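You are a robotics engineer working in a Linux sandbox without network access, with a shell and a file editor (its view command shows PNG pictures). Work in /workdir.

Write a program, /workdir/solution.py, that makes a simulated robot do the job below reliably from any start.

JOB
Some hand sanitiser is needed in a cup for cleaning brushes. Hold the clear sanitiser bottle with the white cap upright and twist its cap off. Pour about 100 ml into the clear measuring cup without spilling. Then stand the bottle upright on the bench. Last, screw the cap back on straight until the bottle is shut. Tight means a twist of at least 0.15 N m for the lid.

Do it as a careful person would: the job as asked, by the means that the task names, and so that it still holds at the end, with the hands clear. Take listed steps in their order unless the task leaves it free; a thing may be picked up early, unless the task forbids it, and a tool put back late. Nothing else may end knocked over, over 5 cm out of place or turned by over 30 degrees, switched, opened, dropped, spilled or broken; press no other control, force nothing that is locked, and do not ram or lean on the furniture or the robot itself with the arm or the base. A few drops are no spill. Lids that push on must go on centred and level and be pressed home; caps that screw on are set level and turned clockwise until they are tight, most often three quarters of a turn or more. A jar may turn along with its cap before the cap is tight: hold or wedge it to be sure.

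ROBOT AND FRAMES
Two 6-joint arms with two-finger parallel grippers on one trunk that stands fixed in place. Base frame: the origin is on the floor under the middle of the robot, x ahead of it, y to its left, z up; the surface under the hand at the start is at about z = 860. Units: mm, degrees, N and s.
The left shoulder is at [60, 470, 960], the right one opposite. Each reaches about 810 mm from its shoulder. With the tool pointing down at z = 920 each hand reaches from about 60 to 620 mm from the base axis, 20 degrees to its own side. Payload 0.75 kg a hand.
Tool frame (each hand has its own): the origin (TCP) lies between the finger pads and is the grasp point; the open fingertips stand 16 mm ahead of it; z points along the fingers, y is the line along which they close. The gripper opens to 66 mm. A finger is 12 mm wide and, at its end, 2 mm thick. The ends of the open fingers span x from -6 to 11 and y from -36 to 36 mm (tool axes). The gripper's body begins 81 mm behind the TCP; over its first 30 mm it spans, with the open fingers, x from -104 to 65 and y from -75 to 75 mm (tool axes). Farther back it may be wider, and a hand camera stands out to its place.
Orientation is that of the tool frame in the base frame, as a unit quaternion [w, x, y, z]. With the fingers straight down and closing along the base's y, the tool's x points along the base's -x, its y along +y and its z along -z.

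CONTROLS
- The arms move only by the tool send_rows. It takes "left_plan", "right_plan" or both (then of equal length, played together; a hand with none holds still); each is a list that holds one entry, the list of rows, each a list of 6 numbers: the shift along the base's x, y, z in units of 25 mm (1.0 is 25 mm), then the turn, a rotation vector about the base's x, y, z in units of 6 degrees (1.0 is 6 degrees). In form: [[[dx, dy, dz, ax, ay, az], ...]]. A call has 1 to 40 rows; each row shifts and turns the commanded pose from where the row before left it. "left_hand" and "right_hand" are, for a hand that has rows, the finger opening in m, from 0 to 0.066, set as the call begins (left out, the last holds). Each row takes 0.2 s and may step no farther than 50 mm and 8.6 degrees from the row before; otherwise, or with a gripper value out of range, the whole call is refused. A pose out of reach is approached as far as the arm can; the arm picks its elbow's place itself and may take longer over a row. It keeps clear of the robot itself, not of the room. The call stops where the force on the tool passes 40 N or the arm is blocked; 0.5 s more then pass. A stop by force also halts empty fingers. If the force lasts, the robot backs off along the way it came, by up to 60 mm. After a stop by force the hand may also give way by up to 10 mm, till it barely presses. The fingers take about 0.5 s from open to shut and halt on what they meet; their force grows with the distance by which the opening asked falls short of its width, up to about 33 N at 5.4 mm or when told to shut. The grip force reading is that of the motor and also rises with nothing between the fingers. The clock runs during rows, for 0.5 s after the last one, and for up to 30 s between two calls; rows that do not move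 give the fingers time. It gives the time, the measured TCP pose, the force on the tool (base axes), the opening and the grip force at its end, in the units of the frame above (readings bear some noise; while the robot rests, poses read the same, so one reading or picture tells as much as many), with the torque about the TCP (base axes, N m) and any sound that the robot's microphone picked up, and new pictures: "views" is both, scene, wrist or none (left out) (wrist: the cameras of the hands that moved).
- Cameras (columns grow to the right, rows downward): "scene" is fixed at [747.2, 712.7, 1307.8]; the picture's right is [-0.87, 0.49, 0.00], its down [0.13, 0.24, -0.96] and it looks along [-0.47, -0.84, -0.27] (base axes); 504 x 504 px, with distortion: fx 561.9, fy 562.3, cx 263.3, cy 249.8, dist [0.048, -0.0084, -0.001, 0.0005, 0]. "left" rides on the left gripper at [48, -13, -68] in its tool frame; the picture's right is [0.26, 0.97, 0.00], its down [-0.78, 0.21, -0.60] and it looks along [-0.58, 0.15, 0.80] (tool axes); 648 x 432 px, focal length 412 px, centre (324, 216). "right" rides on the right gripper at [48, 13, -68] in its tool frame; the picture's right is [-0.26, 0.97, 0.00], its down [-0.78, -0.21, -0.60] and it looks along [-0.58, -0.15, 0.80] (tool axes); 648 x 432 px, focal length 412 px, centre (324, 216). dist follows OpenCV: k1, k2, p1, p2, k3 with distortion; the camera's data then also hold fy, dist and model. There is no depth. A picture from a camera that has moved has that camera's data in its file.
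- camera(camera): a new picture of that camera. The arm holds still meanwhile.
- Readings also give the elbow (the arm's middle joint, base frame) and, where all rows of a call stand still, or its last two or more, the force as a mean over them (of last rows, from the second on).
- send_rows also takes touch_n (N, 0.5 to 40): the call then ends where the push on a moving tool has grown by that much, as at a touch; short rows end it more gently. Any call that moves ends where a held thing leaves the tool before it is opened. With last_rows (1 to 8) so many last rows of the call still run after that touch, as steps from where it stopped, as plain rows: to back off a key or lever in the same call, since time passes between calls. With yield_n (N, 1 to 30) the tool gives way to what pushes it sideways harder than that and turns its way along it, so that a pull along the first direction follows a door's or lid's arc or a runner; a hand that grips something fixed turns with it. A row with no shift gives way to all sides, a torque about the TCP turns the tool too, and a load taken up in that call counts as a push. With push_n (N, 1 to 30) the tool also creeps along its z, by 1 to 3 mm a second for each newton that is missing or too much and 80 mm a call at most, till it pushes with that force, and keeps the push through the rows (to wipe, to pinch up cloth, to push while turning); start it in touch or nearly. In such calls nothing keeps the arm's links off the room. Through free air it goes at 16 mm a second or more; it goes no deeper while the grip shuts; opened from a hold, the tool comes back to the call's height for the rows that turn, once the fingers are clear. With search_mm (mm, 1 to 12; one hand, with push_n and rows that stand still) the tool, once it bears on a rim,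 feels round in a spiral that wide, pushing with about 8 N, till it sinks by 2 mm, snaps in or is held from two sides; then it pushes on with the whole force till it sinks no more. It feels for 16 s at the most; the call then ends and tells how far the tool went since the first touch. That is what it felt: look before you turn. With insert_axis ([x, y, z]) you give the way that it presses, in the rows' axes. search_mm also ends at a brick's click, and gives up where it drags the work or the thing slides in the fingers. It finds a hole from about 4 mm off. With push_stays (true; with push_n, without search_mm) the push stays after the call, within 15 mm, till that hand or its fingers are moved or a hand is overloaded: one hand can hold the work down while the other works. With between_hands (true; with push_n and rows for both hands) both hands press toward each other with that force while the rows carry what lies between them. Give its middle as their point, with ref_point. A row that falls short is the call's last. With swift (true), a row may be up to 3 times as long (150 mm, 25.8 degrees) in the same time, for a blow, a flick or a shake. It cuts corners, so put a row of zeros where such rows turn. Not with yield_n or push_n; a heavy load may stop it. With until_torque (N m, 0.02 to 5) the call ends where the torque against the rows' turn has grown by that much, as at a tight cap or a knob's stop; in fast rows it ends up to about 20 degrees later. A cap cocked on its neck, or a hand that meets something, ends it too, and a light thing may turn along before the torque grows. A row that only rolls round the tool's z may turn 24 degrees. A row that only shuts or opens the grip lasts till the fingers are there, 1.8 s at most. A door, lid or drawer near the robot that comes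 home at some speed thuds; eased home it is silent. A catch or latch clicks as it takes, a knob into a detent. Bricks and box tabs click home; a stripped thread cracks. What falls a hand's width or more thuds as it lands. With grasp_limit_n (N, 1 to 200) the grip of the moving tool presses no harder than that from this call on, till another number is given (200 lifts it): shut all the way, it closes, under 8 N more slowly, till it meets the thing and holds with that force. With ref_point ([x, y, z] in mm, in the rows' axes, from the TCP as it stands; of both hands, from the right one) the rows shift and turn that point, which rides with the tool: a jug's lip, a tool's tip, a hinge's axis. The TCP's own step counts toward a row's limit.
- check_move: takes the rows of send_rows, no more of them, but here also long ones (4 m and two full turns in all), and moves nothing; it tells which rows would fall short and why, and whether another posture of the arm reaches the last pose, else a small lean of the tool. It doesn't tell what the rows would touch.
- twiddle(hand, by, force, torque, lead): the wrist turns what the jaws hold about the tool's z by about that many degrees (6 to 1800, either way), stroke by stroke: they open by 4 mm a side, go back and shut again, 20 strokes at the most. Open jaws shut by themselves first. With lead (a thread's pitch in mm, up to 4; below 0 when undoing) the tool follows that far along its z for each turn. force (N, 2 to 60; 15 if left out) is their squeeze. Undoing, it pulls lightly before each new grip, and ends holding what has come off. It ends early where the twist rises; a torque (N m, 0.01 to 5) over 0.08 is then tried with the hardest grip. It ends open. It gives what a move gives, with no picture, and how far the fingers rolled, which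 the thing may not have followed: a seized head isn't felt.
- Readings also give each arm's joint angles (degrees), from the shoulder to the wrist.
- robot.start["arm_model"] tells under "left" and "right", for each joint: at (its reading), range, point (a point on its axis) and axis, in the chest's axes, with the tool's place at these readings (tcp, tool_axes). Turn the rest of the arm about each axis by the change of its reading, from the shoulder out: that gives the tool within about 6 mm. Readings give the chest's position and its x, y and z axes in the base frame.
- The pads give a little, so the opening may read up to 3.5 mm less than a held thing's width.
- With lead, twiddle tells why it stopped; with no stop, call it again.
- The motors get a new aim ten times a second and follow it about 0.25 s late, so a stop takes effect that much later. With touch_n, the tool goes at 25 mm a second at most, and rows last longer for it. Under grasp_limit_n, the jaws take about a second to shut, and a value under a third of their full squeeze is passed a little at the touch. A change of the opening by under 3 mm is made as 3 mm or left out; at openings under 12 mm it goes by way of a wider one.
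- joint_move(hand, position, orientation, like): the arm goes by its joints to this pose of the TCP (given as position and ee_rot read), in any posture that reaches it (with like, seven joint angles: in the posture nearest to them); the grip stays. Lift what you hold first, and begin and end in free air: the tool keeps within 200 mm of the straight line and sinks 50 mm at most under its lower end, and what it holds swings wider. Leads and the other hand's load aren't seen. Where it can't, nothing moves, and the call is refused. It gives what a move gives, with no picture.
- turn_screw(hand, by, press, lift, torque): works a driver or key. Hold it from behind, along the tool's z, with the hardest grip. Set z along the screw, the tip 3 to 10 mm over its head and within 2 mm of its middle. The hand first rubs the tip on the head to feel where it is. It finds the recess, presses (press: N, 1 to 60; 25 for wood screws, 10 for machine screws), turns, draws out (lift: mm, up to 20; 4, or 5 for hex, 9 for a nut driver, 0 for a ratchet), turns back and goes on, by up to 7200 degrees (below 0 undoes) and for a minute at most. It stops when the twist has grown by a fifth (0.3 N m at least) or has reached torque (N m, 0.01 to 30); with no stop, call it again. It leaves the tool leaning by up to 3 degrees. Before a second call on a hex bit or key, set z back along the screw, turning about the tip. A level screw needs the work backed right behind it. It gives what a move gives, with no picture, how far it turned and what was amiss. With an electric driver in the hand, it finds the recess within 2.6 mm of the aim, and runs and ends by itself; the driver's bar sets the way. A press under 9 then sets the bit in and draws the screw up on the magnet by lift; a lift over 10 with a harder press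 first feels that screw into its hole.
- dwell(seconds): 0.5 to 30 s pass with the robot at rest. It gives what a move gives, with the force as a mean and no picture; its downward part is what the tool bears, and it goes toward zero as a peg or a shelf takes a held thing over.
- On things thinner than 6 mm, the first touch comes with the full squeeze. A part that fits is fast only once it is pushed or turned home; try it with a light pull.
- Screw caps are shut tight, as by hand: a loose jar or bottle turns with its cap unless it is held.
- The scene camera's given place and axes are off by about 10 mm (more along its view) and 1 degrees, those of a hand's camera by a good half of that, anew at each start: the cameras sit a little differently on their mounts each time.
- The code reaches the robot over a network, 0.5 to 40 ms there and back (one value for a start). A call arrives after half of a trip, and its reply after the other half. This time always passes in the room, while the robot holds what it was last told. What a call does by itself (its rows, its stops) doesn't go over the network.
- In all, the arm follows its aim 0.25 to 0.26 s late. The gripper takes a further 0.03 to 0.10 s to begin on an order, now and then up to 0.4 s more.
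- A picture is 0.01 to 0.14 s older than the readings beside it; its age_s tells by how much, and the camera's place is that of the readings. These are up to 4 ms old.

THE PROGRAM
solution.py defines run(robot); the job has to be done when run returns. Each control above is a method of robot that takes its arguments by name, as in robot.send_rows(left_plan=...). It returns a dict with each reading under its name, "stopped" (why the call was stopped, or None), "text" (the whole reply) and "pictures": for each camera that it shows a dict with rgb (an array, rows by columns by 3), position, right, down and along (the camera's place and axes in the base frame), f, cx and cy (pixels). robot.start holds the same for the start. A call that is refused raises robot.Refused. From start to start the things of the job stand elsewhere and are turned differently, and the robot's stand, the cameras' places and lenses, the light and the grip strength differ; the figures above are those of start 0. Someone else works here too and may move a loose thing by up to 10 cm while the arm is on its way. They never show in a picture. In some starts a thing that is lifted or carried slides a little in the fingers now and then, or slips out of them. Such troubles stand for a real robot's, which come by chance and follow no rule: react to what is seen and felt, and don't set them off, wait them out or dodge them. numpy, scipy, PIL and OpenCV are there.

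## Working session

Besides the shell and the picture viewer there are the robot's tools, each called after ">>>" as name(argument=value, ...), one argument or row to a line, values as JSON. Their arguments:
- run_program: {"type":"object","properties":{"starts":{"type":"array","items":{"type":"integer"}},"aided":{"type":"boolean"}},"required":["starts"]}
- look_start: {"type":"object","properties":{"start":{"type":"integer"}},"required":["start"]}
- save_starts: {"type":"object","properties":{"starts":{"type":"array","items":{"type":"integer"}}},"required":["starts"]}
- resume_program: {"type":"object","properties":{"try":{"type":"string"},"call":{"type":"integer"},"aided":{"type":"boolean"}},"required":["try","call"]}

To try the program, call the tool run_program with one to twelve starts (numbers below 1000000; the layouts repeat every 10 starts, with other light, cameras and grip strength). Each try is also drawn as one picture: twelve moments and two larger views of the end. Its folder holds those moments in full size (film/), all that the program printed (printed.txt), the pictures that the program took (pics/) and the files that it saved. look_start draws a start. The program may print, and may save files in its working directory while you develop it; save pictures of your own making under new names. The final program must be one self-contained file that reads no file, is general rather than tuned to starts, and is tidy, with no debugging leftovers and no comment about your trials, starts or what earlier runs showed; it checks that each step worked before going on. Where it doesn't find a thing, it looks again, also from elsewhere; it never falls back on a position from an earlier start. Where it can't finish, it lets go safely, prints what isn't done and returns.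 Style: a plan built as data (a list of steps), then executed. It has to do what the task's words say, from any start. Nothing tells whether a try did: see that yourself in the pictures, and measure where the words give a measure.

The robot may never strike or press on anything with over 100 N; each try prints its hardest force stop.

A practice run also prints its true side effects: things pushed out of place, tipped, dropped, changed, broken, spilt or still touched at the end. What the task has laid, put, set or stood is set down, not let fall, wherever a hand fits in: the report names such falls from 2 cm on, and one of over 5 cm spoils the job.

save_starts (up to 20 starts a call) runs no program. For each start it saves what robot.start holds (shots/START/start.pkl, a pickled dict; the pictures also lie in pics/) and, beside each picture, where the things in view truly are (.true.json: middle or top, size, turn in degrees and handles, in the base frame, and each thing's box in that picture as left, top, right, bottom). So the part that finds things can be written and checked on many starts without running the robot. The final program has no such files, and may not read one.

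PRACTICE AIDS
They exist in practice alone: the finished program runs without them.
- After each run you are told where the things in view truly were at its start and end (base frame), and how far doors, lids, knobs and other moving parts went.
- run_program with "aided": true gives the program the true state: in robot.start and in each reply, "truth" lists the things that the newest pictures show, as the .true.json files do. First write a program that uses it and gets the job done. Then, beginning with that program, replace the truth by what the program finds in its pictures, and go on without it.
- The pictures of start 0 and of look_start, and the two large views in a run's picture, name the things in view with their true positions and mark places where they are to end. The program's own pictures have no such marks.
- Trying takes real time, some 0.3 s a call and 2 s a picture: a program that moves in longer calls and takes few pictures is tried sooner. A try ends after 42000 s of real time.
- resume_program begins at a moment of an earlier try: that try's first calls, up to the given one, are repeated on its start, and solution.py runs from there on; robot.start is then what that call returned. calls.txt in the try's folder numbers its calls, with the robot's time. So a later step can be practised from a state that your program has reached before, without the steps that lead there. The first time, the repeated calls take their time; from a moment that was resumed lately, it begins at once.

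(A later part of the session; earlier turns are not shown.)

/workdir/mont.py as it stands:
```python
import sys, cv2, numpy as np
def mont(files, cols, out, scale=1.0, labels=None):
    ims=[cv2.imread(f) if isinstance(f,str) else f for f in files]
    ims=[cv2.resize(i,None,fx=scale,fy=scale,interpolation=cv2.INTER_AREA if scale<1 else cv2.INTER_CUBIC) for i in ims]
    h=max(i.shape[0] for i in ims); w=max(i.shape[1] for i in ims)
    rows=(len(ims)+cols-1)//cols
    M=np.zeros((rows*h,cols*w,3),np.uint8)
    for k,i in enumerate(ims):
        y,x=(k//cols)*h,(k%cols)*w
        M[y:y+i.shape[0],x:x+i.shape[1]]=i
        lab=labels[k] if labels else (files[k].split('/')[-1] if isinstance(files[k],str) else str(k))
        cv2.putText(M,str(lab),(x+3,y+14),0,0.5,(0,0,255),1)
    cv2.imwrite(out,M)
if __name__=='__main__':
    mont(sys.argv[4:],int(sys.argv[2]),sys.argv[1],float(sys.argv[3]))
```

View /workdir/view/sc1.png

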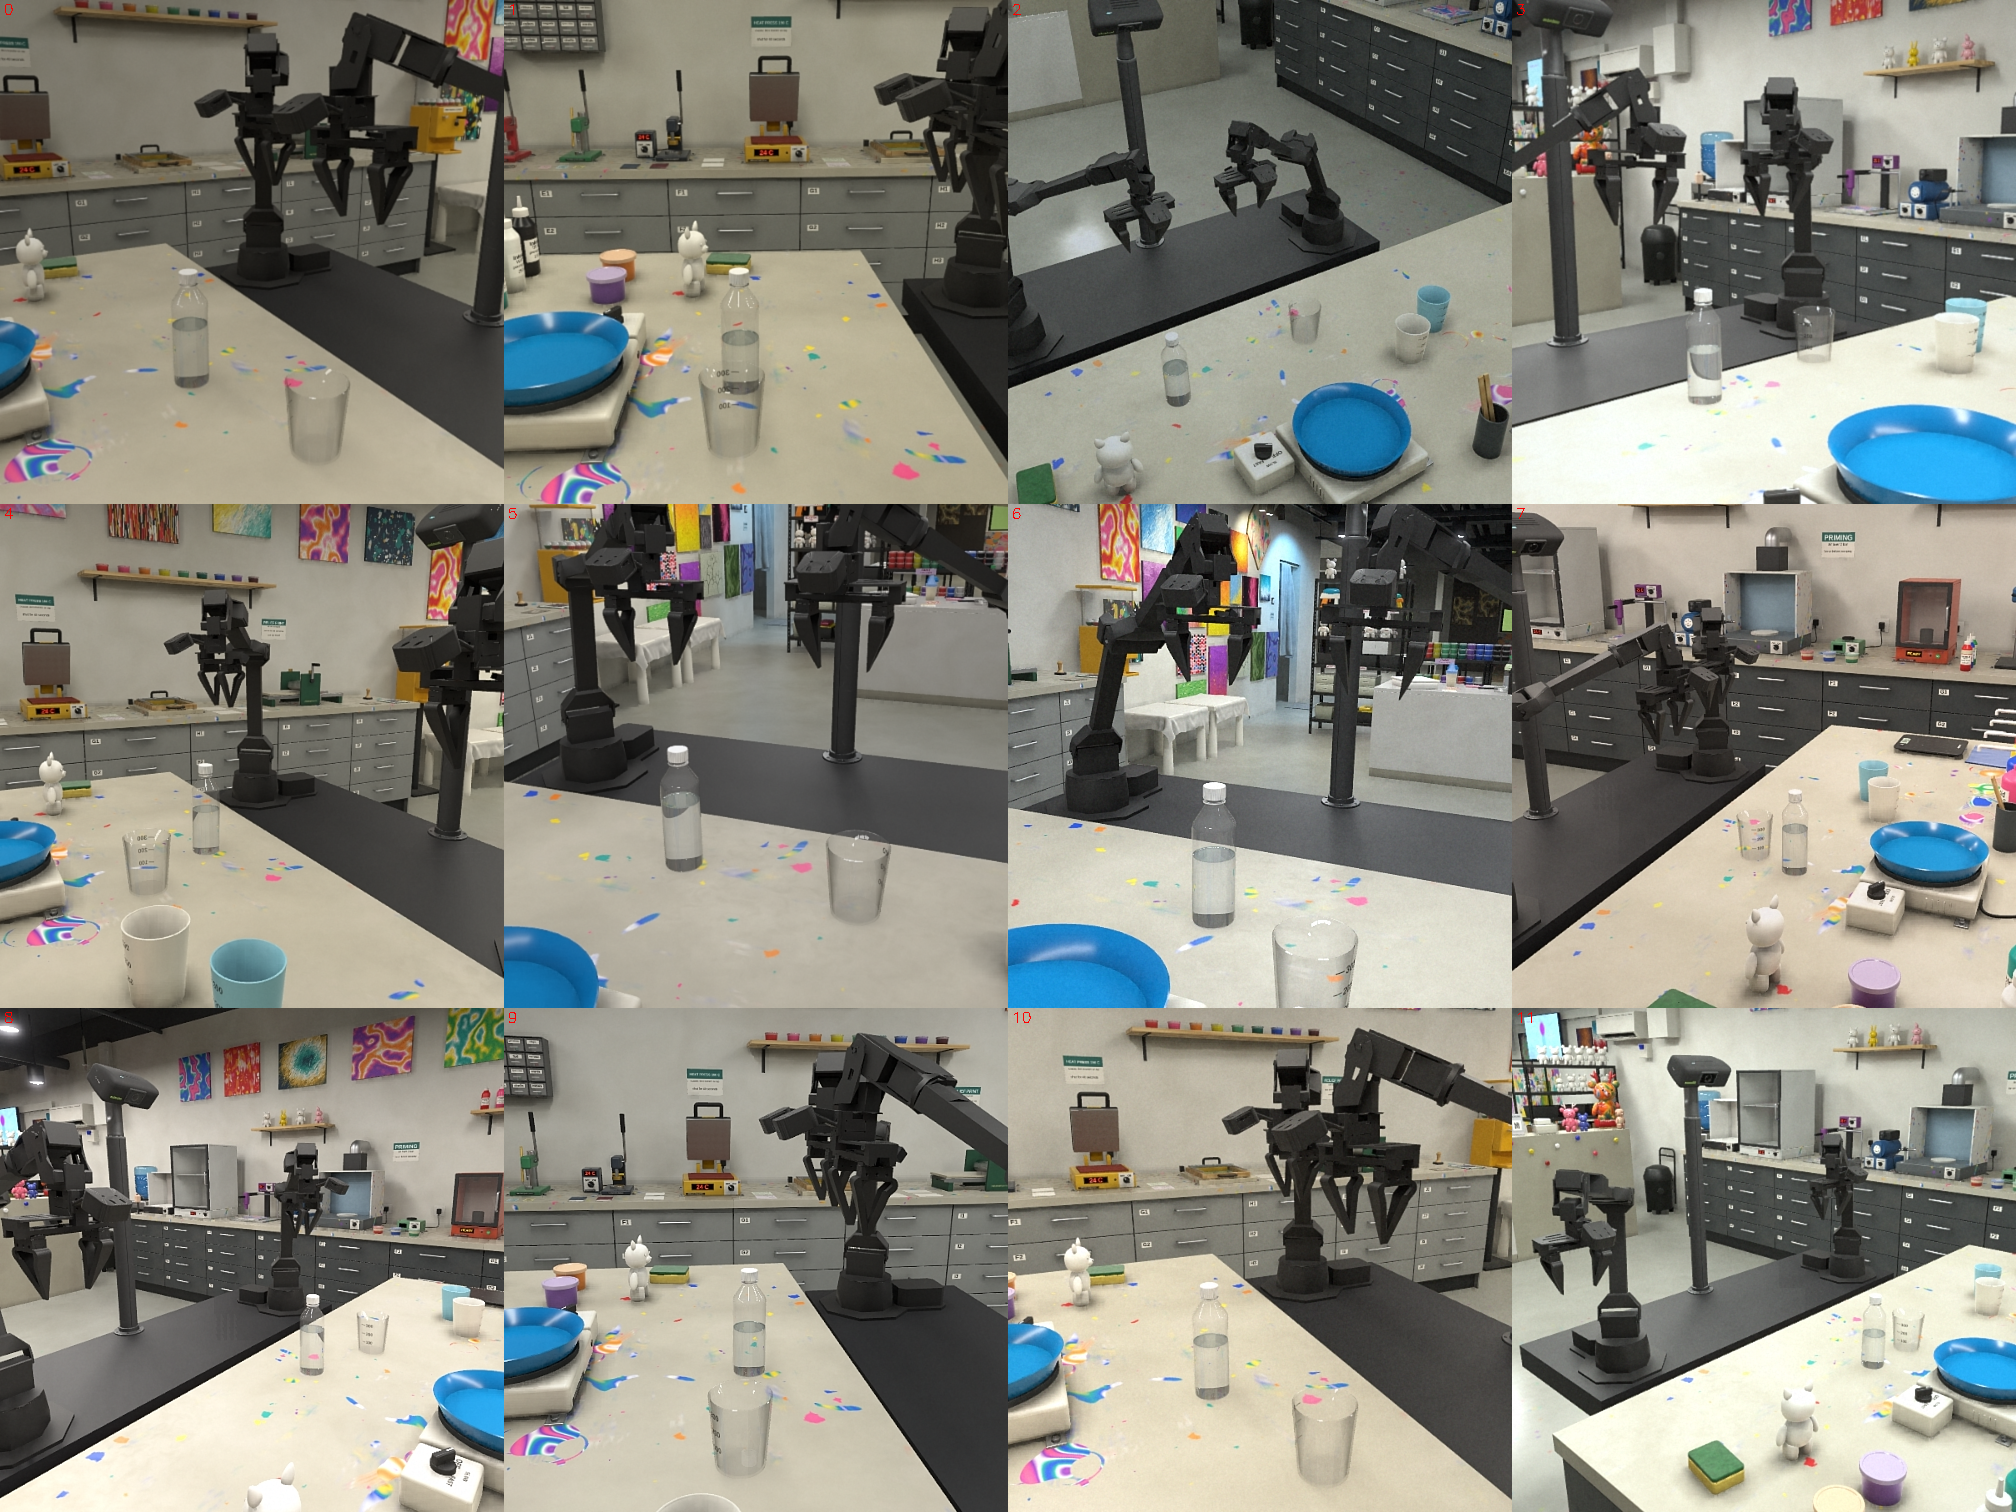

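View /workdir/view/w1.png

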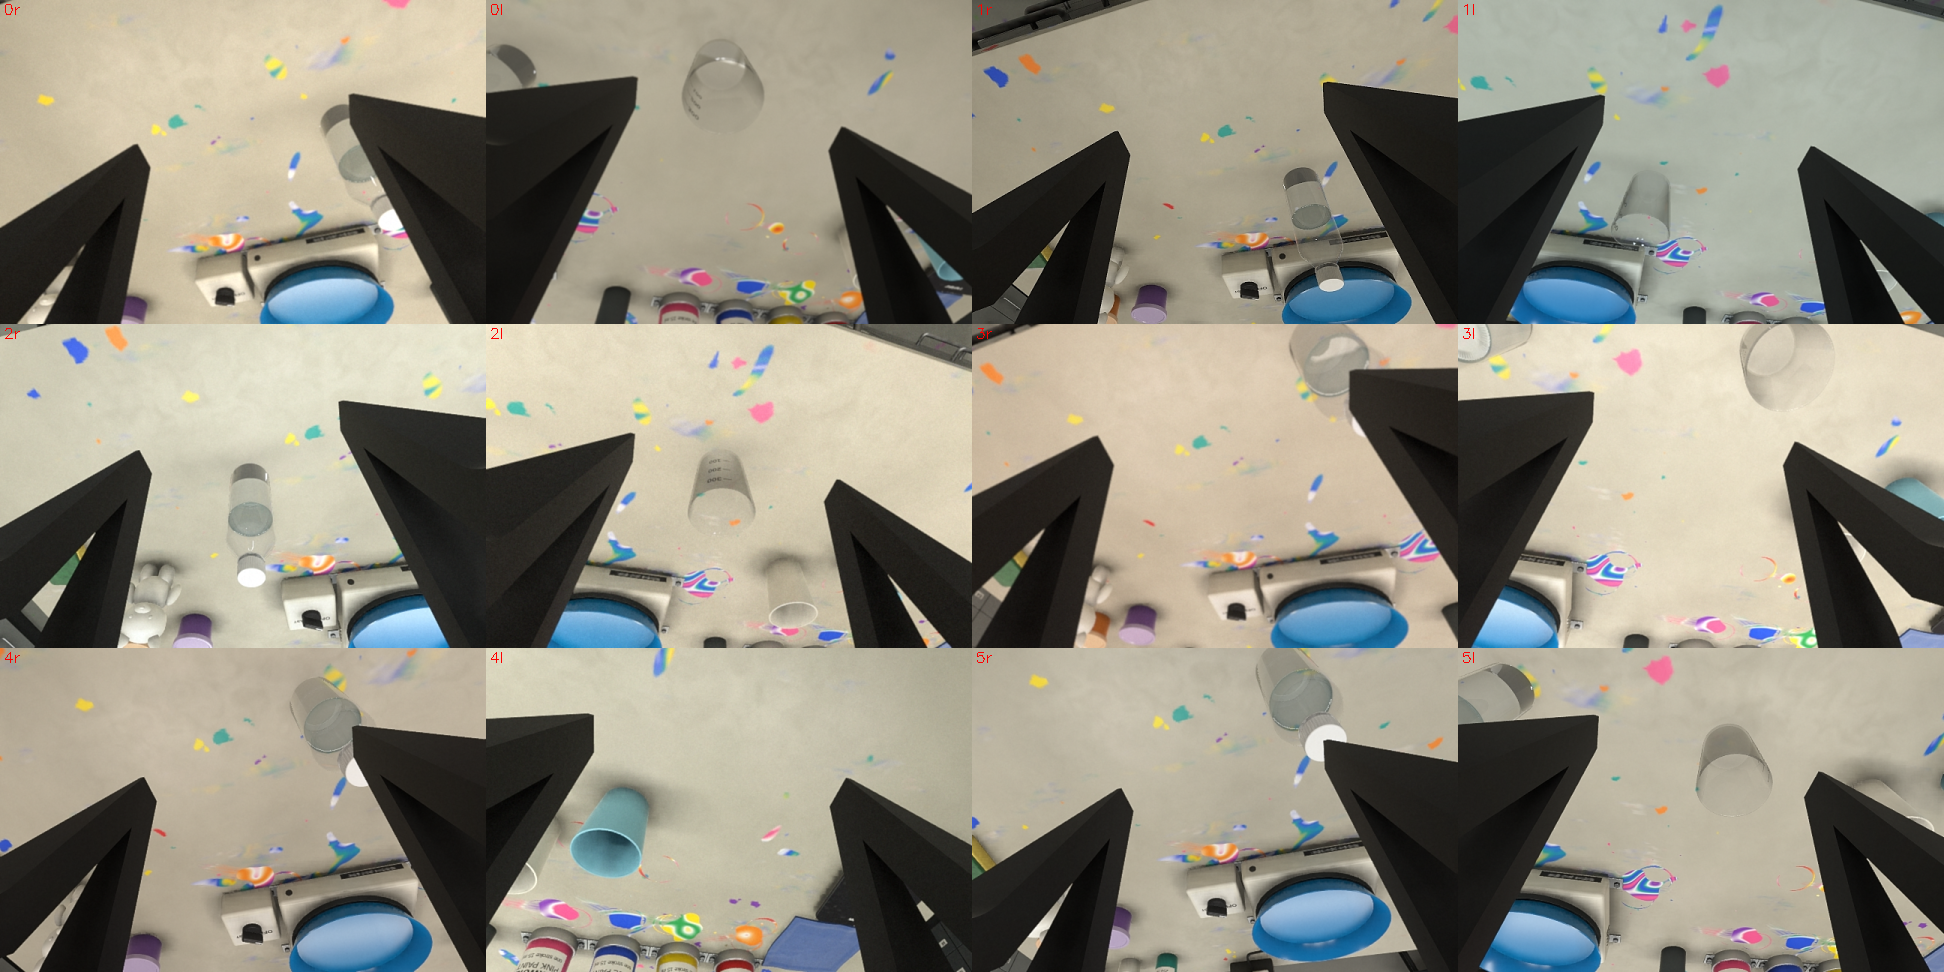

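```bash
cd /workdir; python3 -c "
import cv2,json
from mont import mont
ims=[]
for s,c,name in [(6,'scene','sanitiser bottle'),(15,'scene','sanitiser bottle'),(19,'scene','sanitiser bottle'),(1,'scene','mixing cup'),(19,'scene','mixing cup'),(2,'right','sanitiser bottle'),(2,'left','mixing cup'),(5,'left','mixing cup')]:
    t=json.load(open(f'shots/{s}/pics/000_{c}.true.json'))
    b=[x for x in t['things'] if x['name']==name][0]['box']
    im=cv2.imread(f'shots/{s}/pics/000_{c}.png')
    cx,cy=(b[0]+b[2])//2,(b[1]+b[3])//2
    im=cv2.copyMakeBorder(im,100,100,100,100,0)
    ims.append(im[cy+100-90:cy+100+90,cx+100-60:cx+100+60])
mont(ims,4,'view/z.png',4)
"
python3 - <<'EOF'
import json,pickle,numpy as np
import os
os.chdir('/workdir')
def proj(p,P):
    d=np.asarray(P)-p['position']; z=d@p['along']
    return np.stack([p['cx']+p['f']*(d@p['right'])/z,p['cy']+p['f']*(d@p['down'])/z],-1)
for s in range(20):
    d=pickle.load(open(f'shots/{s}/start.pkl','rb'))
    for c in ('scene','left','right'):
        p=d['pictures'][c]
        t=json.load(open(f'shots/{s}/pics/000_{c}.true.json'))
        out=[]
        for th in t['things']:
            if 'box' in th and 'centre' in th and th['name'] in('lid','mixing cup'):
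                u=proj(p,th['centre']); b=th['box']
                out.append((th['name'][:3],np.round(np.degrees((np.array([(b[0]+b[2])/2,(b[1]+b[3])/2])-u)/p['f']),1).tolist()))
        print(s,c,p['f'],p['rgb'].shape[:2],p.get('dist'),out)
EOF
```

```text
0 scene 561.9 (504, 504) [ 0.048  -0.0084 -0.001   0.0005  0.    ] [('mix', [-0.9, -0.9]), ('lid', [-0.8, -0.8])]
0 left 412.0 (432, 648) None [('mix', [-2.2, 0.7])]
0 right 412.0 (432, 648) None [('lid', [-0.4, 0.0])]
1 scene 606.0 (504, 504) [ 0.048  -0.0084 -0.001   0.0005  0.    ] [('mix', [1.3, -0.0]), ('lid', [1.4, -0.2])]
1 left 412.0 (432, 648) None [('mix', [2.6, 0.8])]
1 right 412.0 (432, 648) None [('lid', [0.1, -1.8])]
2 scene 693.8 (504, 504) [ 0.048  -0.0084 -0.001   0.0005  0.    ] [('mix', [-0.2, 0.7]), ('lid', [-0.2, 1.1])]
2 left 412.0 (432, 648) None [('mix', [-0.8, 1.2])]
2 right 412.0 (432, 648) None [('lid', [-1.5, 1.0])]
3 scene 693.8 (504, 504) [ 0.048  -0.0084 -0.001   0.0005  0.    ] [('mix', [0.2, -0.1]), ('lid', [0.1, -0.2]), ('mix', [0.4, -0.2])]
3 left 412.0 (432, 648) None [('mix', [-0.7, 3.2]), ('mix', [-0.3, 1.8])]
3 right 412.0 (432, 648) None [('lid', [3.0, -3.4])]
4 scene 534.1 (504, 504) [ 0.048  -0.0084 -0.001   0.0005  0.    ] [('mix', [0.8, -0.7]), ('lid', [0.9, -0.5]), ('mix', [1.1, -3.4]), ('mix', [0.9, -1.0])]
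4 left 412.0 (432, 648) None [('mix', [-3.7, 1.1]), ('mix', [-0.6, 2.3])]
4 right 412.0 (432, 648) None [('lid', [-3.2, 2.9])]
5 scene 608.9 (504, 504) [ 0.048  -0.0084 -0.001   0.0005  0.    ] [('mix', [0.9, 0.2]), ('lid', [0.5, 0.1]), ('mix', [-1.0, 0.3])]
5 left 412.0 (432, 648) None [('mix', [2.8, 0.2]), ('mix', [6.2, -1.8])]
5 right 412.0 (432, 648) None [('lid', [-2.7, 0.2])]
6 scene 600.6 (504, 504) [ 0.048  -0.0084 -0.001   0.0005  0.    ] [('mix', [0.5, -0.8]), ('lid', [0.6, -0.2])]
6 left 412.0 (432, 648) None [('mix', [0.0, 0.0])]
6 right 412.0 (432, 648) None [('lid', [-2.1, 2.3])]
7 scene 693.8 (504, 504) [ 0.048  -0.0084 -0.001   0.0005  0.    ] [('mix', [0.1, -0.8]), ('lid', [0.1, -0.7])]
7 left 412.0 (432, 648) None [('mix', [4.5, -4.4]), ('lid', [6.4, -2.2])]
7 right 412.0 (432, 648) None [('mix', [2.1, -1.4]), ('lid', [1.9, -2.2])]
8 scene 439.0 (504, 504) [ 0.048  -0.0084 -0.001   0.0005  0.    ] [('mix', [0.5, -0.2]), ('lid', [0.4, -0.1])]
8 left 412.0 (432, 648) None [('mix', [0.8, 1.3]), ('lid', [4.1, -5.3])]
8 right 412.0 (432, 648) None []
9 scene 556.7 (504, 504) [ 0.048  -0.0084 -0.001   0.0005  0.    ] [('mix', [-1.8, 0.1]), ('lid', [-1.6, 0.2]), ('mix', [-2.1, -6.3])]
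9 left 412.0 (432, 648) None [('mix', [2.2, -0.0]), ('mix', [4.3, 3.9])]
9 right 412.0 (432, 648) None [('mix', [-11.4, 0.7]), ('lid', [-1.9, 1.9])]
10 scene 543.1 (504, 504) [ 0.048  -0.0084 -0.001   0.0005  0.    ] [('mix', [0.6, 1.2]), ('lid', [-0.1, 0.5])]
10 left 412.0 (432, 648) None [('mix', [-2.4, 0.8])]
10 right 412.0 (432, 648) None [('lid', [1.5, 0.8])]
11 scene 577.5 (504, 504) [ 0.048  -0.0084 -0.001   0.0005  0.    ] [('mix', [0.9, -0.4]), ('lid', [0.7, -0.3])]
11 left 412.0 (432, 648) None [('mix', [0.7, -0.2]), ('lid', [5.4, 0.3])]
11 right 412.0 (432, 648) None []
12 scene 692.2 (504, 504) [ 0.048  -0.0084 -0.001   0.0005  0.    ] [('mix', [0.6, -1.4]), ('lid', [0.7, -1.3]), ('mix', [0.8, -1.3])]
12 left 412.0 (432, 648) None [('mix', [-3.5, 0.6])]
12 right 412.0 (432, 648) None [('lid', [-1.6, 0.2])]
13 scene 420.2 (504, 504) [ 0.048  -0.0084 -0.001   0.0005  0.    ] [('mix', [0.9, 0.5]), ('lid', [0.3, 0.0]), ('mix', [1.1, -3.8])]
13 left 412.0 (432, 648) None [('mix', [-0.8, 3.0]), ('mix', [-3.9, 2.4])]
13 right 412.0 (432, 648) None []
14 scene 693.8 (504, 504) [ 0.048  -0.0084 -0.001   0.0005  0.    ] [('mix', [-0.5, 0.0]), ('lid', [-0.4, -0.1])]
14 left 412.0 (432, 648) None [('mix', [-3.9, -0.1])]
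14 right 412.0 (432, 648) None [('mix', [-7.3, 4.2]), ('lid', [-3.1, 1.9])]
15 scene 507.7 (504, 504) [ 0.048  -0.0084 -0.001   0.0005  0.    ] [('mix', [0.3, 0.1]), ('lid', [0.3, 0.0]), ('mix', [0.3, -0.0])]
15 left 412.0 (432, 648) None [('mix', [0.8, 1.8]), ('mix', [2.8, -1.4])]
15 right 412.0 (432, 648) None [('lid', [-1.3, -1.1])]
16 scene 533.8 (504, 504) [ 0.048  -0.0084 -0.001   0.0005  0.    ] [('mix', [-0.4, -0.3]), ('lid', [-0.5, -0.3])]
16 left 412.0 (432, 648) None [('mix', [0.3, -0.7])]
16 right 412.0 (432, 648) None []
17 scene 693.8 (504, 504) [ 0.048  -0.0084 -0.001   0.0005  0.    ] [('mix', [0.2, 0.3]), ('lid', [0.0, 0.3])]
17 left 412.0 (432, 648) None [('mix', [5.7, 2.0])]
17 right 412.0 (432, 648) None [('mix', [0.6, -7.2]), ('lid', [0.5, -2.7])]
18 scene 419.0 (504, 504) [ 0.048  -0.0084 -0.001   0.0005  0.    ] [('mix', [-0.3, -0.4]), ('lid', [-0.4, -0.4])]
18 left 412.0 (432, 648) None [('mix', [0.3, 3.6])]
18 right 412.0 (432, 648) None []
19 scene 667.8 (504, 504) [ 0.048  -0.0084 -0.001   0.0005  0.    ] [('mix', [-0.4, 0.7]), ('lid', [-0.5, 0.9]), ('mix', [-0.3, -6.0])]
19 left 412.0 (432, 648) None [('mix', [2.8, -0.2]), ('mix', [7.4, 1.6])]
19 right 412.0 (432, 648) None [('mix', [-11.4, -2.5]), ('lid', [-2.5, 0.0])]
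```

View /workdir/view/z.png

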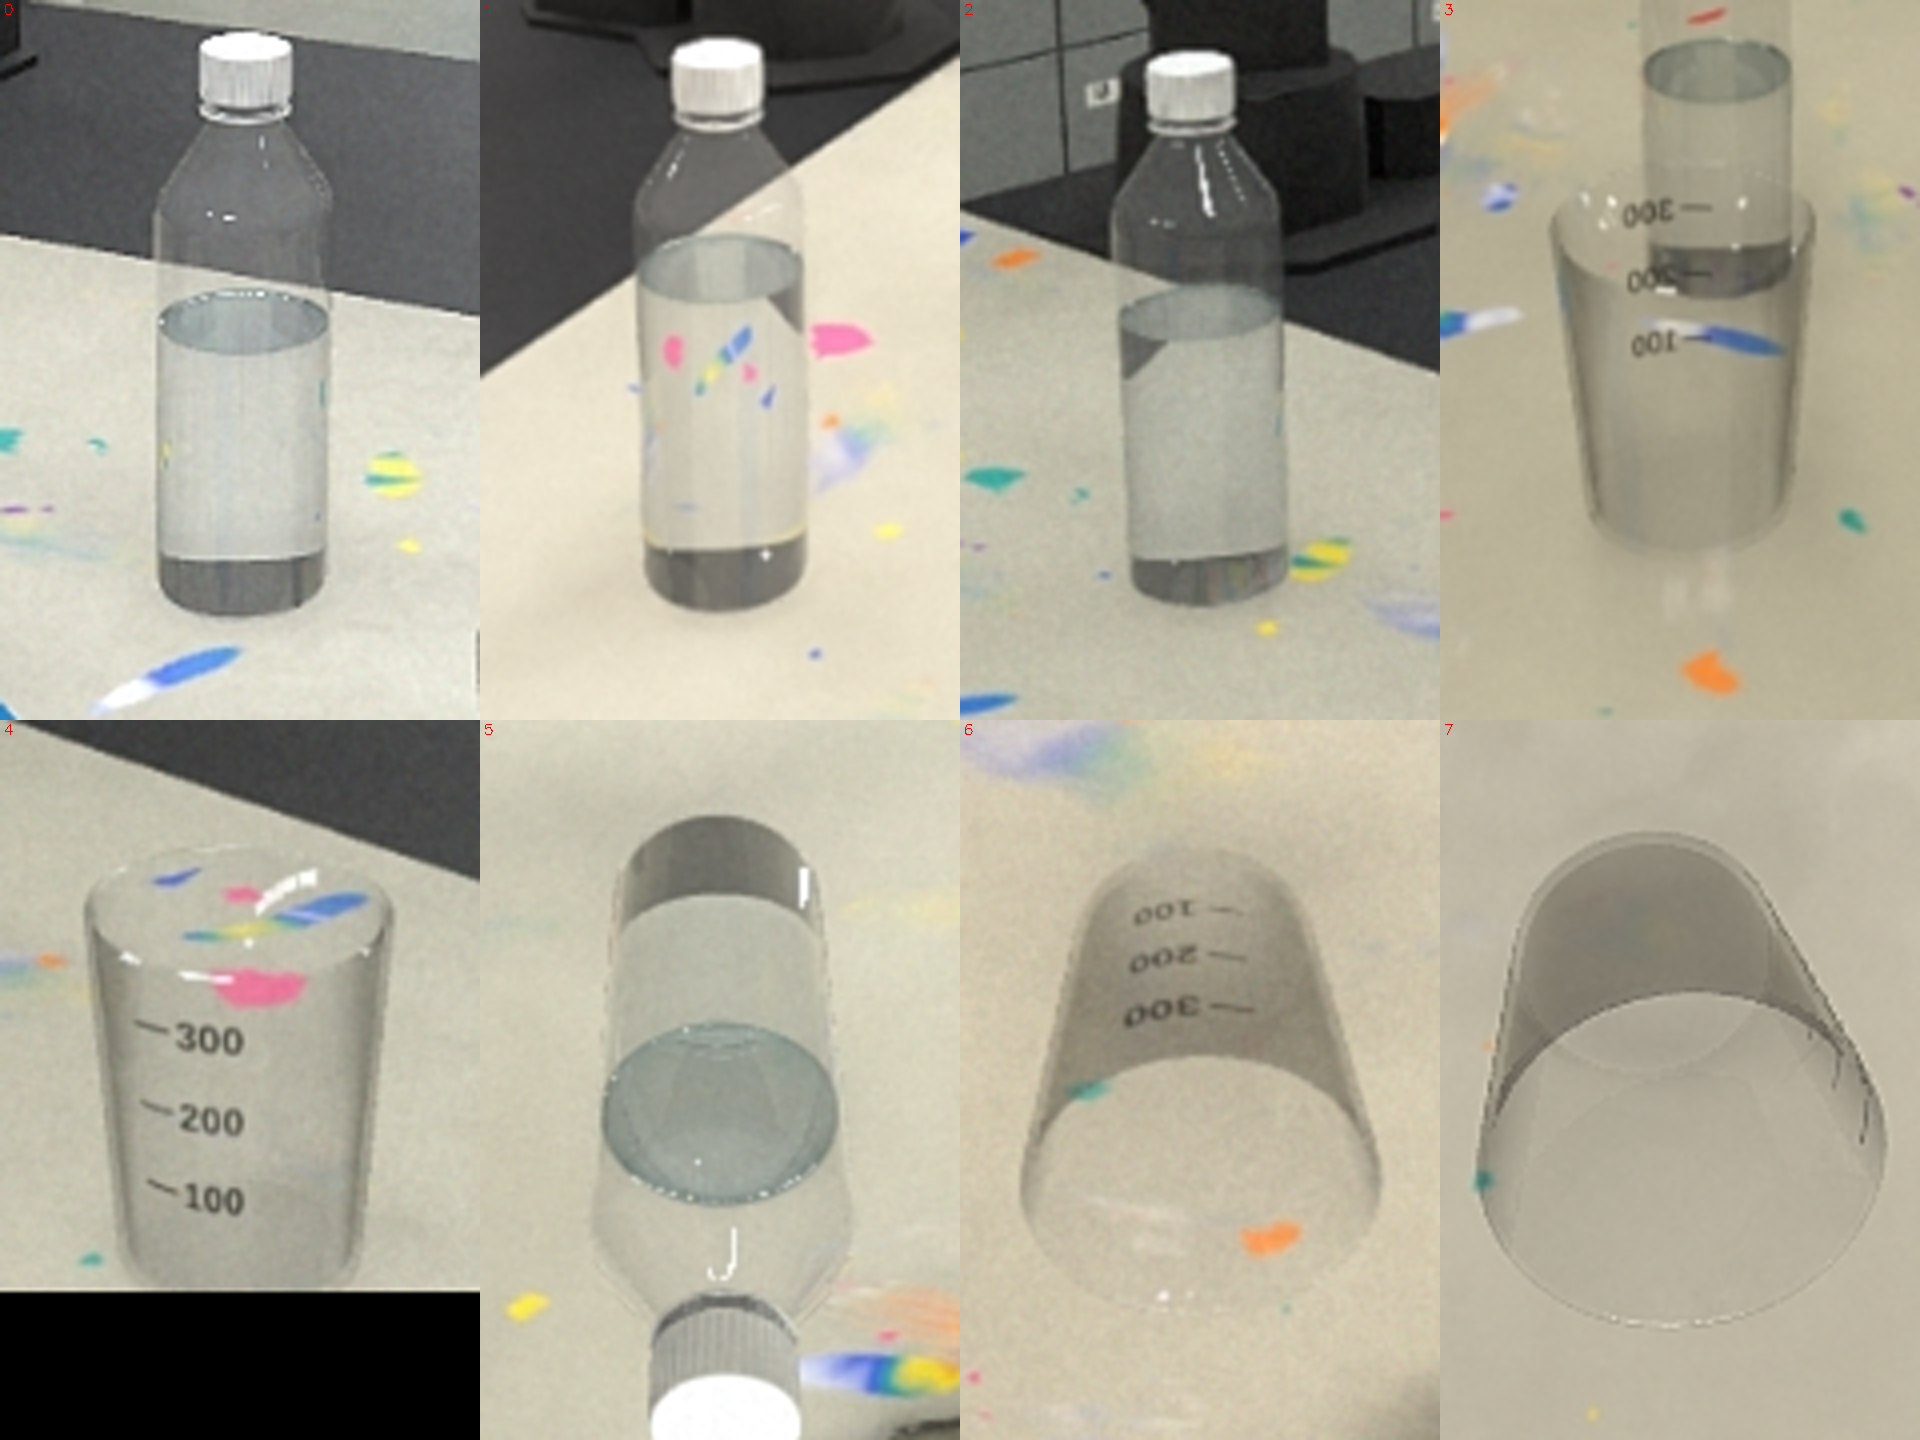

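```bash
cd /workdir; cat > devlib.py <<'EOF'
import numpy as np, pickle, os
from scipy.spatial.transform import Rotation as Rot
def q2R(q): return Rot.from_quat([q[1],q[2],q[3],q[0]]).as_matrix()
def R2q(R):
    x,y,z,w=Rot.from_matrix(R).as_quat(); return [float(w),float(x),float(y),float(z)]
def rv(v): return Rot.from_rotvec(np.radians(v)).as_matrix()
def vr(R): return np.degrees(Rot.from_matrix(R).as_rotvec())
def toolR(az,pitch,roll=0):
    """az: heading of z, pitch: degrees below horizontal, roll about z"""
    R0=np.array([[0,0,1],[0,1,0],[-1,0,0]],float)
    return rv([0,0,az])@rv([0,pitch,0])@R0@rv([0,0,roll])
class Rec:
    def __init__(s,robot):
        s.robot=robot; s.last=robot.start; s.log=[('start',{},robot.start)]
    def call(s,name,**kw):
        r=getattr(s.robot,name)(**kw); s.log.append((name,kw,r))
        if 'left_position' in r: s.last=r
        return r
    def pose(s,h): return np.array(s.last[h+'_position']),q2R(s.last[h+'_ee_rot'])
    def rows(s,dp,dR,step=30,astep=6):
        w=vr(dR); n=int(max(1,np.ceil(np.linalg.norm(dp)/step),np.ceil(np.linalg.norm(w)/astep)))
        return [list(map(float,np.r_[np.asarray(dp)/25/n,w/6/n]))]*n
    def go(s,h,p,R,step=30,astep=6,**kw):
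        p0,R0=s.pose(h)
        r=s.call('send_rows',**{h+'_plan':[s.rows(np.array(p)-p0,R@R0.T,step,astep)]},**kw)
        p1,R1=s.pose(h)
        print(h,'go',np.round(p,1),'err',np.round(p1-p,1),np.round(vr(R1@R.T),1),'F',r[h+'_wrist_force'],r[h+'_wrist_torque'],'q',r[h+'_joint angles'],r['stopped'])
        return r
    def save(s,name='log.pkl'): pickle.dump(s.log,open(name,'wb'))
EOF
cat > solution.py <<'EOF'
import sys; sys.path.insert(0,'/workdir')
from devlib import *
def run(robot):
    import os; print(os.getcwd(), dir(robot))
    r=Rec(robot)
    print(robot.start['truth'])
    B=np.array([448,-17,0.])
    az=np.degrees(np.arctan2(B[1]+470,B[0]-60)); u=np.array([np.cos(np.radians(az)),np.sin(np.radians(az)),0])
    x=r.call('send_rows',right_plan=[[[0]*6]]); print(x['text'])
    x=r.call('send_rows',right_plan=[[[0]*6]]); print(x['text'])
    p=B-u*150+[0,0,1060]
    for k in range(3): r.go('right',p,toolR(az,30))
    x=r.call('camera',camera='right'); print(x['text'], x.keys())
    p=B-u*130+[0,0,960]
    for k in range(3): r.go('right',p,toolR(az,0))
    for k in range(2): x=r.call('send_rows',right_plan=[[[0]*6]]); print(x['right_position'])
    for k in range(4): x=r.call('send_rows',right_plan=[[[0,0,0.04,0,0,0]]]); print(x['right_position'])
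    for k in range(8): x=r.call('send_rows',right_plan=[[[0,0,-0.04,0,0,0]]]); print(x['right_position'])
    r.call('camera',camera='right');r.call('camera',camera='scene')
    p=B-u*60+[0,0,960]
    for k in range(2): r.go('right',p,toolR(az,0))
    r.call('camera',camera='right');r.call('camera',camera='scene')
    x=r.call('check_move',right_plan=[[[10,10,0,0,0,0]]]); print(x)
    x=r.call('dwell',seconds=1); print(x['text'])
    r.save()
EOF
```

```text
(no output)
```

>>> run_program(
  starts=[0],
  aided=true,
)

```text
start 0: the program ran to its end; ended at 22 s after 31 calls; force stops 0; side effects: none; picture: runs/002_start0/film.png
truly, at the start (base frame, mm): sanitiser bottle middle [448.0, -17.0, 949.0], turned -29.0 degrees; mixing cup middle [377.0, 217.0, 908.0], turned 45.0 degrees; pouring bench top [650.0, 100.0, 860.0], turned -90.0 degrees; lid middle [448.0, -17.0, 1033.0], turned -29.0 degrees
truly, at the end (base frame, mm): sanitiser bottle middle [448.0, -17.0, 949.0], turned -29.0 degrees; mixing cup middle [377.0, 217.0, 908.0], turned 45.0 degrees; pouring bench top [650.0, 100.0, 860.0], turned -90.0 degrees; lid middle [448.0, -17.0, 1033.0], turned -29.0 degrees; drip tray middle [770.0, -100.0, 939.0], turned 90.0 degrees; pouring turntable plate middle [770.0, -100.0, 918.0], turned to -0.0 degrees (shut 0.0, open 360.0)
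truly, parts that move: turntable dial turns from 0 (shut) to 120 (open) degrees: 0 at the start, 0 to 0 on the way, 0 at the end; pouring turntable plate turns from 0 (shut) to 360 (open) degrees: -0 at the start, -0 to -0 on the way, -0 at the end
.1, 951.5]
[362.7, -116.1, 951.8]
[362.7, -116.1, 952.1]
[362.6, -115.9, 952.5]
[362.5, -115.6, 953.8]
[362.1, -115.5, 954.8]
[362.2, -115.4, 955.7]
right go [409.  -62.6 960. ] err [-3.2 -2.  -2.9] [-0.2  0.2  0.3] F [-9.6, -9.5, 4.9] [0.27, -0.17, -0.07] q [49.5, 23.3, 0.0, 124.5, -0.1, -57.5, -0.1] None
right go [409.  -62.6 960. ] err [ 0.8  0.4 -1.2] [-0.4 -0.   0.2] F [-10.0, -7.8, 3.8] [0.25, -0.19, -0.09] q [49.2, 23.5, 0.0, 123.5, -0.5, -56.6, -0.1] None
{'stopped': None, 'text': 'right hand would fall short: row 1 (row 1: joint 2 at its end (1 is at the shoulder); short by 95.0 mm and 0.0 degrees; no clear posture reaches the last pose from here)', 'right hand would fall short': 'row 1 (row 1: joint 2 at its end (1 is at the shoulder); short by 95.0 mm and 0.0 degrees; no clear posture reaches the last pose from here)', 'truth': [{'name': 'sanitiser bottle', 'centre': [448.0, -17.0, 949.0], 'size': [56.0, 56.0, 178.0], 'yaw': -29.0, 'tilt': 0, 'foot_top_z': [860.0, 1038.0]}, {'name': 'mixing cup', 'centre': [377.0, 217.0, 908.0], 'size': [80.0, 78.0, 95.0], 'yaw': 45.0, 'tilt': 0, 'foot_top_z': [860.0, 955.0]}, {'name': 'pouring bench', 'top': [650.0, 100.0, 860.0], 'size': [1760.0, 860.0], 'yaw': -90.0}, {'name': 'lid', 'centre': [448.0, -17.0, 1033.0], 'size': [28.0, 28.0, 16.0], 'yaw': -29.0, 'tilt': 0, 'foot_top_z': [1025.0, 1041.0]}, {'name': 'drip tray', 'centre': [770.0, -100.0, 939.0], 'size': [230.0, 224.0, 31.0], 'yaw': 90.0, 'tilt': 0, 'foot_top_z': [923.0, 954.0]}, {'name': 'pouring turntable plate', 'centre':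 [770.0, -100.0, 918.0], 'moves': 'turns', 'axis': [0.0, 0.0, 1.0], 'pivot': [770.0, -100.0, 915.0], 'now': -0.0, 'shut_open': [0.0, 360.0]}], 'pictures': {}}
t: 22.4
left_position: [300.8, 187.6, 1161.9]
left_ee_rot: [-0.004, 0.001, 1.0, 0.003]
left_wrist_force: [0.5, -0.4, -0.2]
left_mean force: [0.05, -0.22, -0.28]
left_wrist_torque: [0.01, -0.01, 0.0]
left_finger_gap: 66.0
left_finger_force: 0.1
left_joint angles: [49.5, 6.8, 0.0, 61.6, 0.1, 112.3, 49.4]
left_elbow: [121.0, 398.1, 1251.0]
right_position: [410.1, -61.9, 959.0]
right_ee_rot: [0.641, -0.299, 0.643, 0.294]
right_wrist_force: [-9.0, -8.3, 2.6]
right_mean force: [-9.17, -8.47, 4.05]
right_wrist_torque: [0.25, -0.21, -0.05]
right_finger_gap: 66.0
right_finger_force: 0.0
right_joint angles: [49.2, 23.5, 0.0, 123.4, -0.5, -56.6, -0.1]
right_elbow: [174.0, -337.9, 1211.1]
chest position: [0.1, 0.0, 959.8]
chest axes: [[1.0, 0.0, 0.0], [0.0, 1.0, 0.0], [0.0, 0.0, 1.0]]
```

```bash
cd /workdir; ls -R runs/002_start0 | head -60; cat runs/002_start0/printed.txt | cut -c1-400 | grep -v -e '^left_' -e '^chest' | head -90; cat runs/002_start0/calls.txt | head -5
```

```text
runs/002_start0:
calls.txt
film
film.png
log.pkl
pics
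printed.txt
solution.py

runs/002_start0/film:
00_0s.png
01_5s.png
02_5s.png
03_10s.png
04_10s.png
05_16s.png
06_16s.png
07_19s.png
08_19s.png
09_21s.png
10_21s.png
11_22s.png

runs/002_start0/pics:
000_left.json
000_left.png
000_right.json
000_right.png
000_scene.json
000_scene.png
007_right.json
007_right.png
027_right.json
027_right.png
028_scene.json
028_scene.png
031_right.json
031_right.png
032_scene.json
032_scene.png
/workdir/runs/002_start0 ['Refused', '__class__', '__delattr__', '__dict__', '__dir__', '__doc__', '__eq__', '__firstlineno__', '__format__', '__ge__', '__getattr__', '__getattribute__', '__getstate__', '__gt__', '__hash__', '__init__', '__init_subclass__', '__le__', '__lt__', '__module__', '__ne__', '__new__', '__reduce__', '__reduce_ex__', '__repr__', '__setattr__', '__sizeof__', '__static_attri
[{'name': 'sanitiser bottle', 'centre': [448.0, -17.0, 949.0], 'size': [56.0, 56.0, 178.0], 'yaw': -29.0, 'tilt': 0, 'foot_top_z': [860.0, 1038.0]}, {'name': 'mixing cup', 'centre': [377.0, 217.0, 908.0], 'size': [80.0, 78.0, 95.0], 'yaw': 45.0, 'tilt': 0, 'foot_top_z': [860.0, 955.0]}, {'name': 'pouring bench', 'top': [650.0, 100.0, 860.0], 'size': [1760.0, 860.0], 'yaw': -90.0}, {'name': 'lid', 
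t: 0.7
right_position: [270.7, -104.0, 1161.0]
right_ee_rot: [-0.003, -0.001, 1.0, -0.007]
right_wrist_force: [-3.4, -6.2, -7.6]
right_mean force: [-2.52, -4.58, -5.21]
right_wrist_torque: [0.3, -0.18, -0.01]
right_finger_gap: 66.0
right_finger_force: 0.0
right_joint angles: [60.1, 20.3, 0.0, 41.9, 0.0, 118.7, 59.9]
right_elbow: [139.9, -330.9, 1221.2]
right joints allow a turn about the tool's z of: [110.0, -230.0]
t: 1.4
right_position: [270.7, -104.0, 1161.0]
right_ee_rot: [-0.003, -0.002, 1.0, -0.007]
right_wrist_force: [-3.8, -5.9, -6.4]
right_mean force: [-3.31, -6.48, -6.72]
right_wrist_torque: [0.26, -0.17, 0.02]
right_finger_gap: 66.0
right_finger_force: 0.0
right_joint angles: [60.1, 20.3, 0.0, 41.9, 0.0, 118.7, 59.9]
right_elbow: [139.9, -330.9, 1221.2]
right joints allow a turn about the tool's z of: [110.0, -230.0]
right go [ 350.4 -130.9 1060. ] err [-1.9  0.1 -5.1] [-0.9  1.2  1.7] F [9.0, 10.2, 2.0] [-0.17, 0.17, 0.05] q [48.6, -12.2, 0.0, 123.1, 12.4, 11.0, -13.2] None
right go [ 350.4 -130.9 1060. ] err [ 2.5 -2.4 -2. ] [ 0.3  0.5 -0.9] F [9.7, 8.9, 2.4] [-0.28, 0.28, -0.02] q [49.0, -12.5, 0.0, 123.4, -0.9, 9.3, 1.6] None
right go [ 350.4 -130.9 1060. ] err [-0.4 -0.3 -0.4] [-0.1 -0.2  0. ] F [7.0, 6.3, -3.0] [0.16, -0.07, -0.03] q [49.5, -12.6, 0.0, 123.4, -0.9, 9.3, 0.7] None
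taken dict_keys(['stopped', 'text', 'taken', 'truth', 'pictures'])
right go [ 363.4 -115.7  960. ] err [-0.4 -1.1 14. ] [ 0.8 -1.  -0.1] F [3.2, 1.6, 5.9] [-0.14, 0.12, 0.1] q [49.4, 13.9, 0.0, 139.2, 0.2, -64.3, -0.3] None
right go [ 363.4 -115.7  960. ] err [-1.1 -0.2 -2. ] [ 0.4 -0.2  0.3] F [-0.4, -1.5, 7.2] [-0.34, 0.23, 0.11] q [49.4, 16.6, 0.0, 139.2, -0.3, -66.1, 0.1] None
right go [ 363.4 -115.7  960. ] err [-0.4 -0.9 -4.8] [0.  0.2 0. ] F [0.2, -1.4, -0.3] [0.24, -0.23, 0.09] q [49.4, 16.8, 0.0, 139.2, 0.0, -65.9, 0.1] None
[363.4, -117.2, 954.2]
[363.4, -117.2, 954.2]
[362.8, -116.3, 953.4]
[362.8, -116.2, 952.9]
[362.6, -116.2, 951.6]
[362.6, -116.1, 951.3]
[362.6, -116.1, 951.4]
[362.6, -116.1, 951.5]
[362.7, -116.1, 951.8]
[362.7, -116.1, 952.1]
[362.6, -115.9, 952.5]
[362.5, -115.6, 953.8]
[362.1, -115.5, 954.8]
[362.2, -115.4, 955.7]
right go [409.  -62.6 960. ] err [-3.2 -2.  -2.9] [-0.2  0.2  0.3] F [-9.6, -9.5, 4.9] [0.27, -0.17, -0.07] q [49.5, 23.3, 0.0, 124.5, -0.1, -57.5, -0.1] None
right go [409.  -62.6 960. ] err [ 0.8  0.4 -1.2] [-0.4 -0.   0.2] F [-10.0, -7.8, 3.8] [0.25, -0.19, -0.09] q [49.2, 23.5, 0.0, 123.5, -0.5, -56.6, -0.1] None
{'stopped': None, 'text': 'right hand would fall short: row 1 (row 1: joint 2 at its end (1 is at the shoulder); short by 95.0 mm and 0.0 degrees; no clear posture reaches the last pose from here)', 'right hand would fall short': 'row 1 (row 1: joint 2 at its end (1 is at the shoulder); short by 95.0 mm and 0.0 degrees; no clear posture reaches the last pose from here)', 'truth': [{'name': 'saniti
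t: 22.4
right_position: [410.1, -61.9, 959.0]
right_ee_rot: [0.641, -0.299, 0.643, 0.294]
right_wrist_force: [-9.0, -8.3, 2.6]
right_mean force: [-9.17, -8.47, 4.05]
right_wrist_torque: [0.25, -0.21, -0.05]
right_finger_gap: 66.0
right_finger_force: 0.0
right_joint angles: [49.2, 23.5, 0.0, 123.4, -0.5, -56.6, -0.1]
right_elbow: [174.0, -337.9, 1211.1]
1 0.7 s send_rows
2 1.4 s send_rows
3 4.6 s send_rows
4 5.3 s send_rows
5 6.1 s send_rows
```

View /workdir/runs/002_start0/film.png

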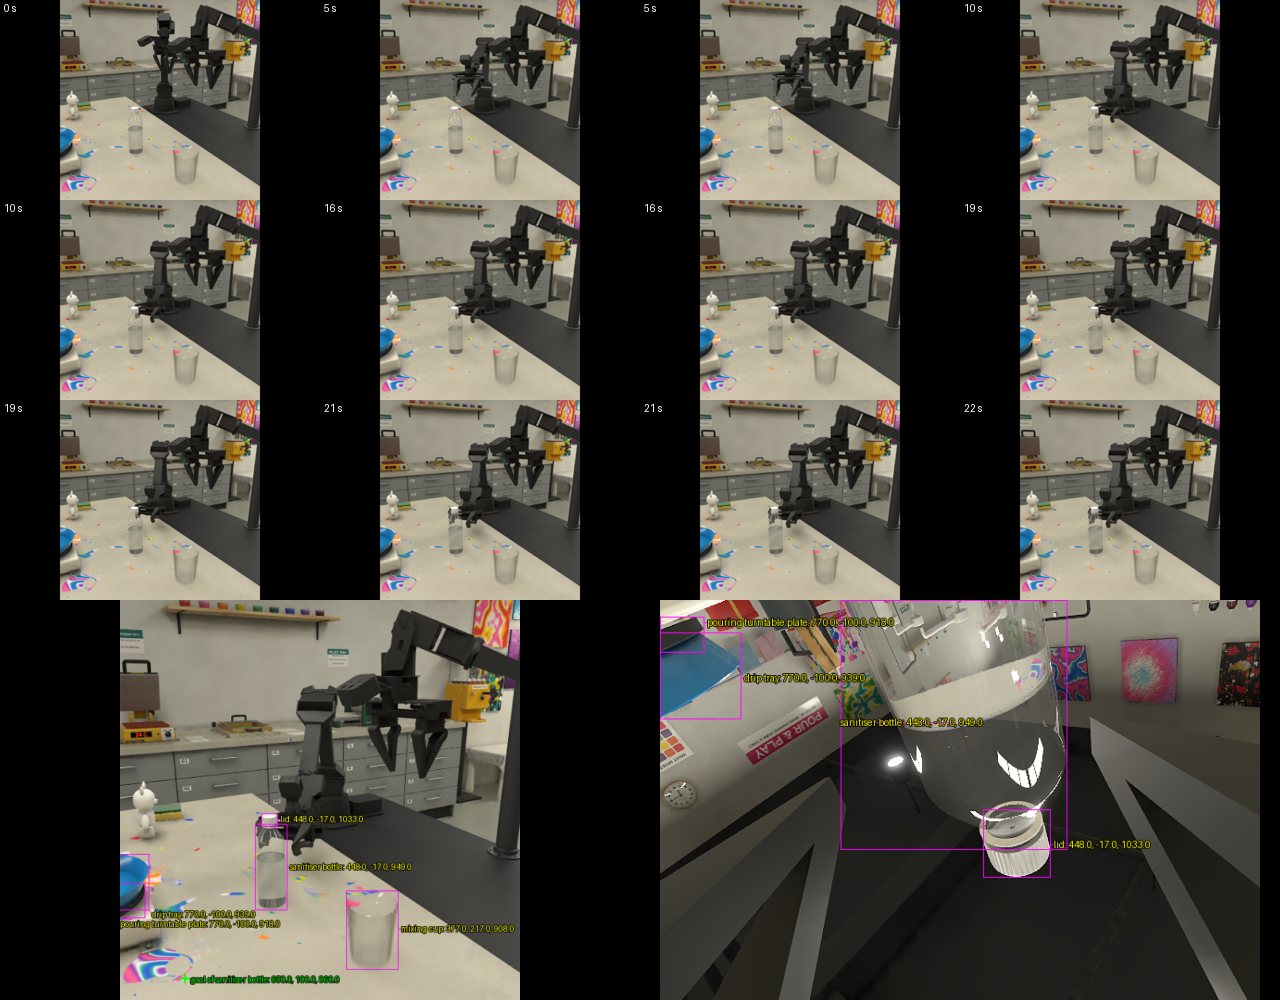

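```bash
cd /workdir; python3 mont.py view/a.png 2 1.4 runs/002_start0/pics/007_right.png runs/002_start0/pics/027_right.png runs/002_start0/pics/031_right.png runs/002_start0/pics/032_scene.png; cat runs/002_start0/calls.txt | tr '\n' ';'
```

```text
1 0.7 s send_rows;2 1.4 s send_rows;3 4.6 s send_rows;4 5.3 s send_rows;5 6.1 s send_rows;6 6.1 s camera;7 7.6 s send_rows;8 8.3 s send_rows;9 9.0 s send_rows;10 9.7 s send_rows;11 10.4 s send_rows;12 11.2 s send_rows;13 11.9 s send_rows;14 12.6 s send_rows;15 13.3 s send_rows;16 14.0 s send_rows;17 14.7 s send_rows;18 15.4 s send_rows;19 16.1 s send_rows;20 16.9 s send_rows;21 17.6 s send_rows;22 18.3 s send_rows;23 19.0 s send_rows;24 19.0 s camera;25 19.0 s camera;26 20.1 s send_rows;27 20.8 s send_rows;28 20.8 s camera;29 20.9 s camera;30 20.9 s check_move;31 22.4 s dwell;
```

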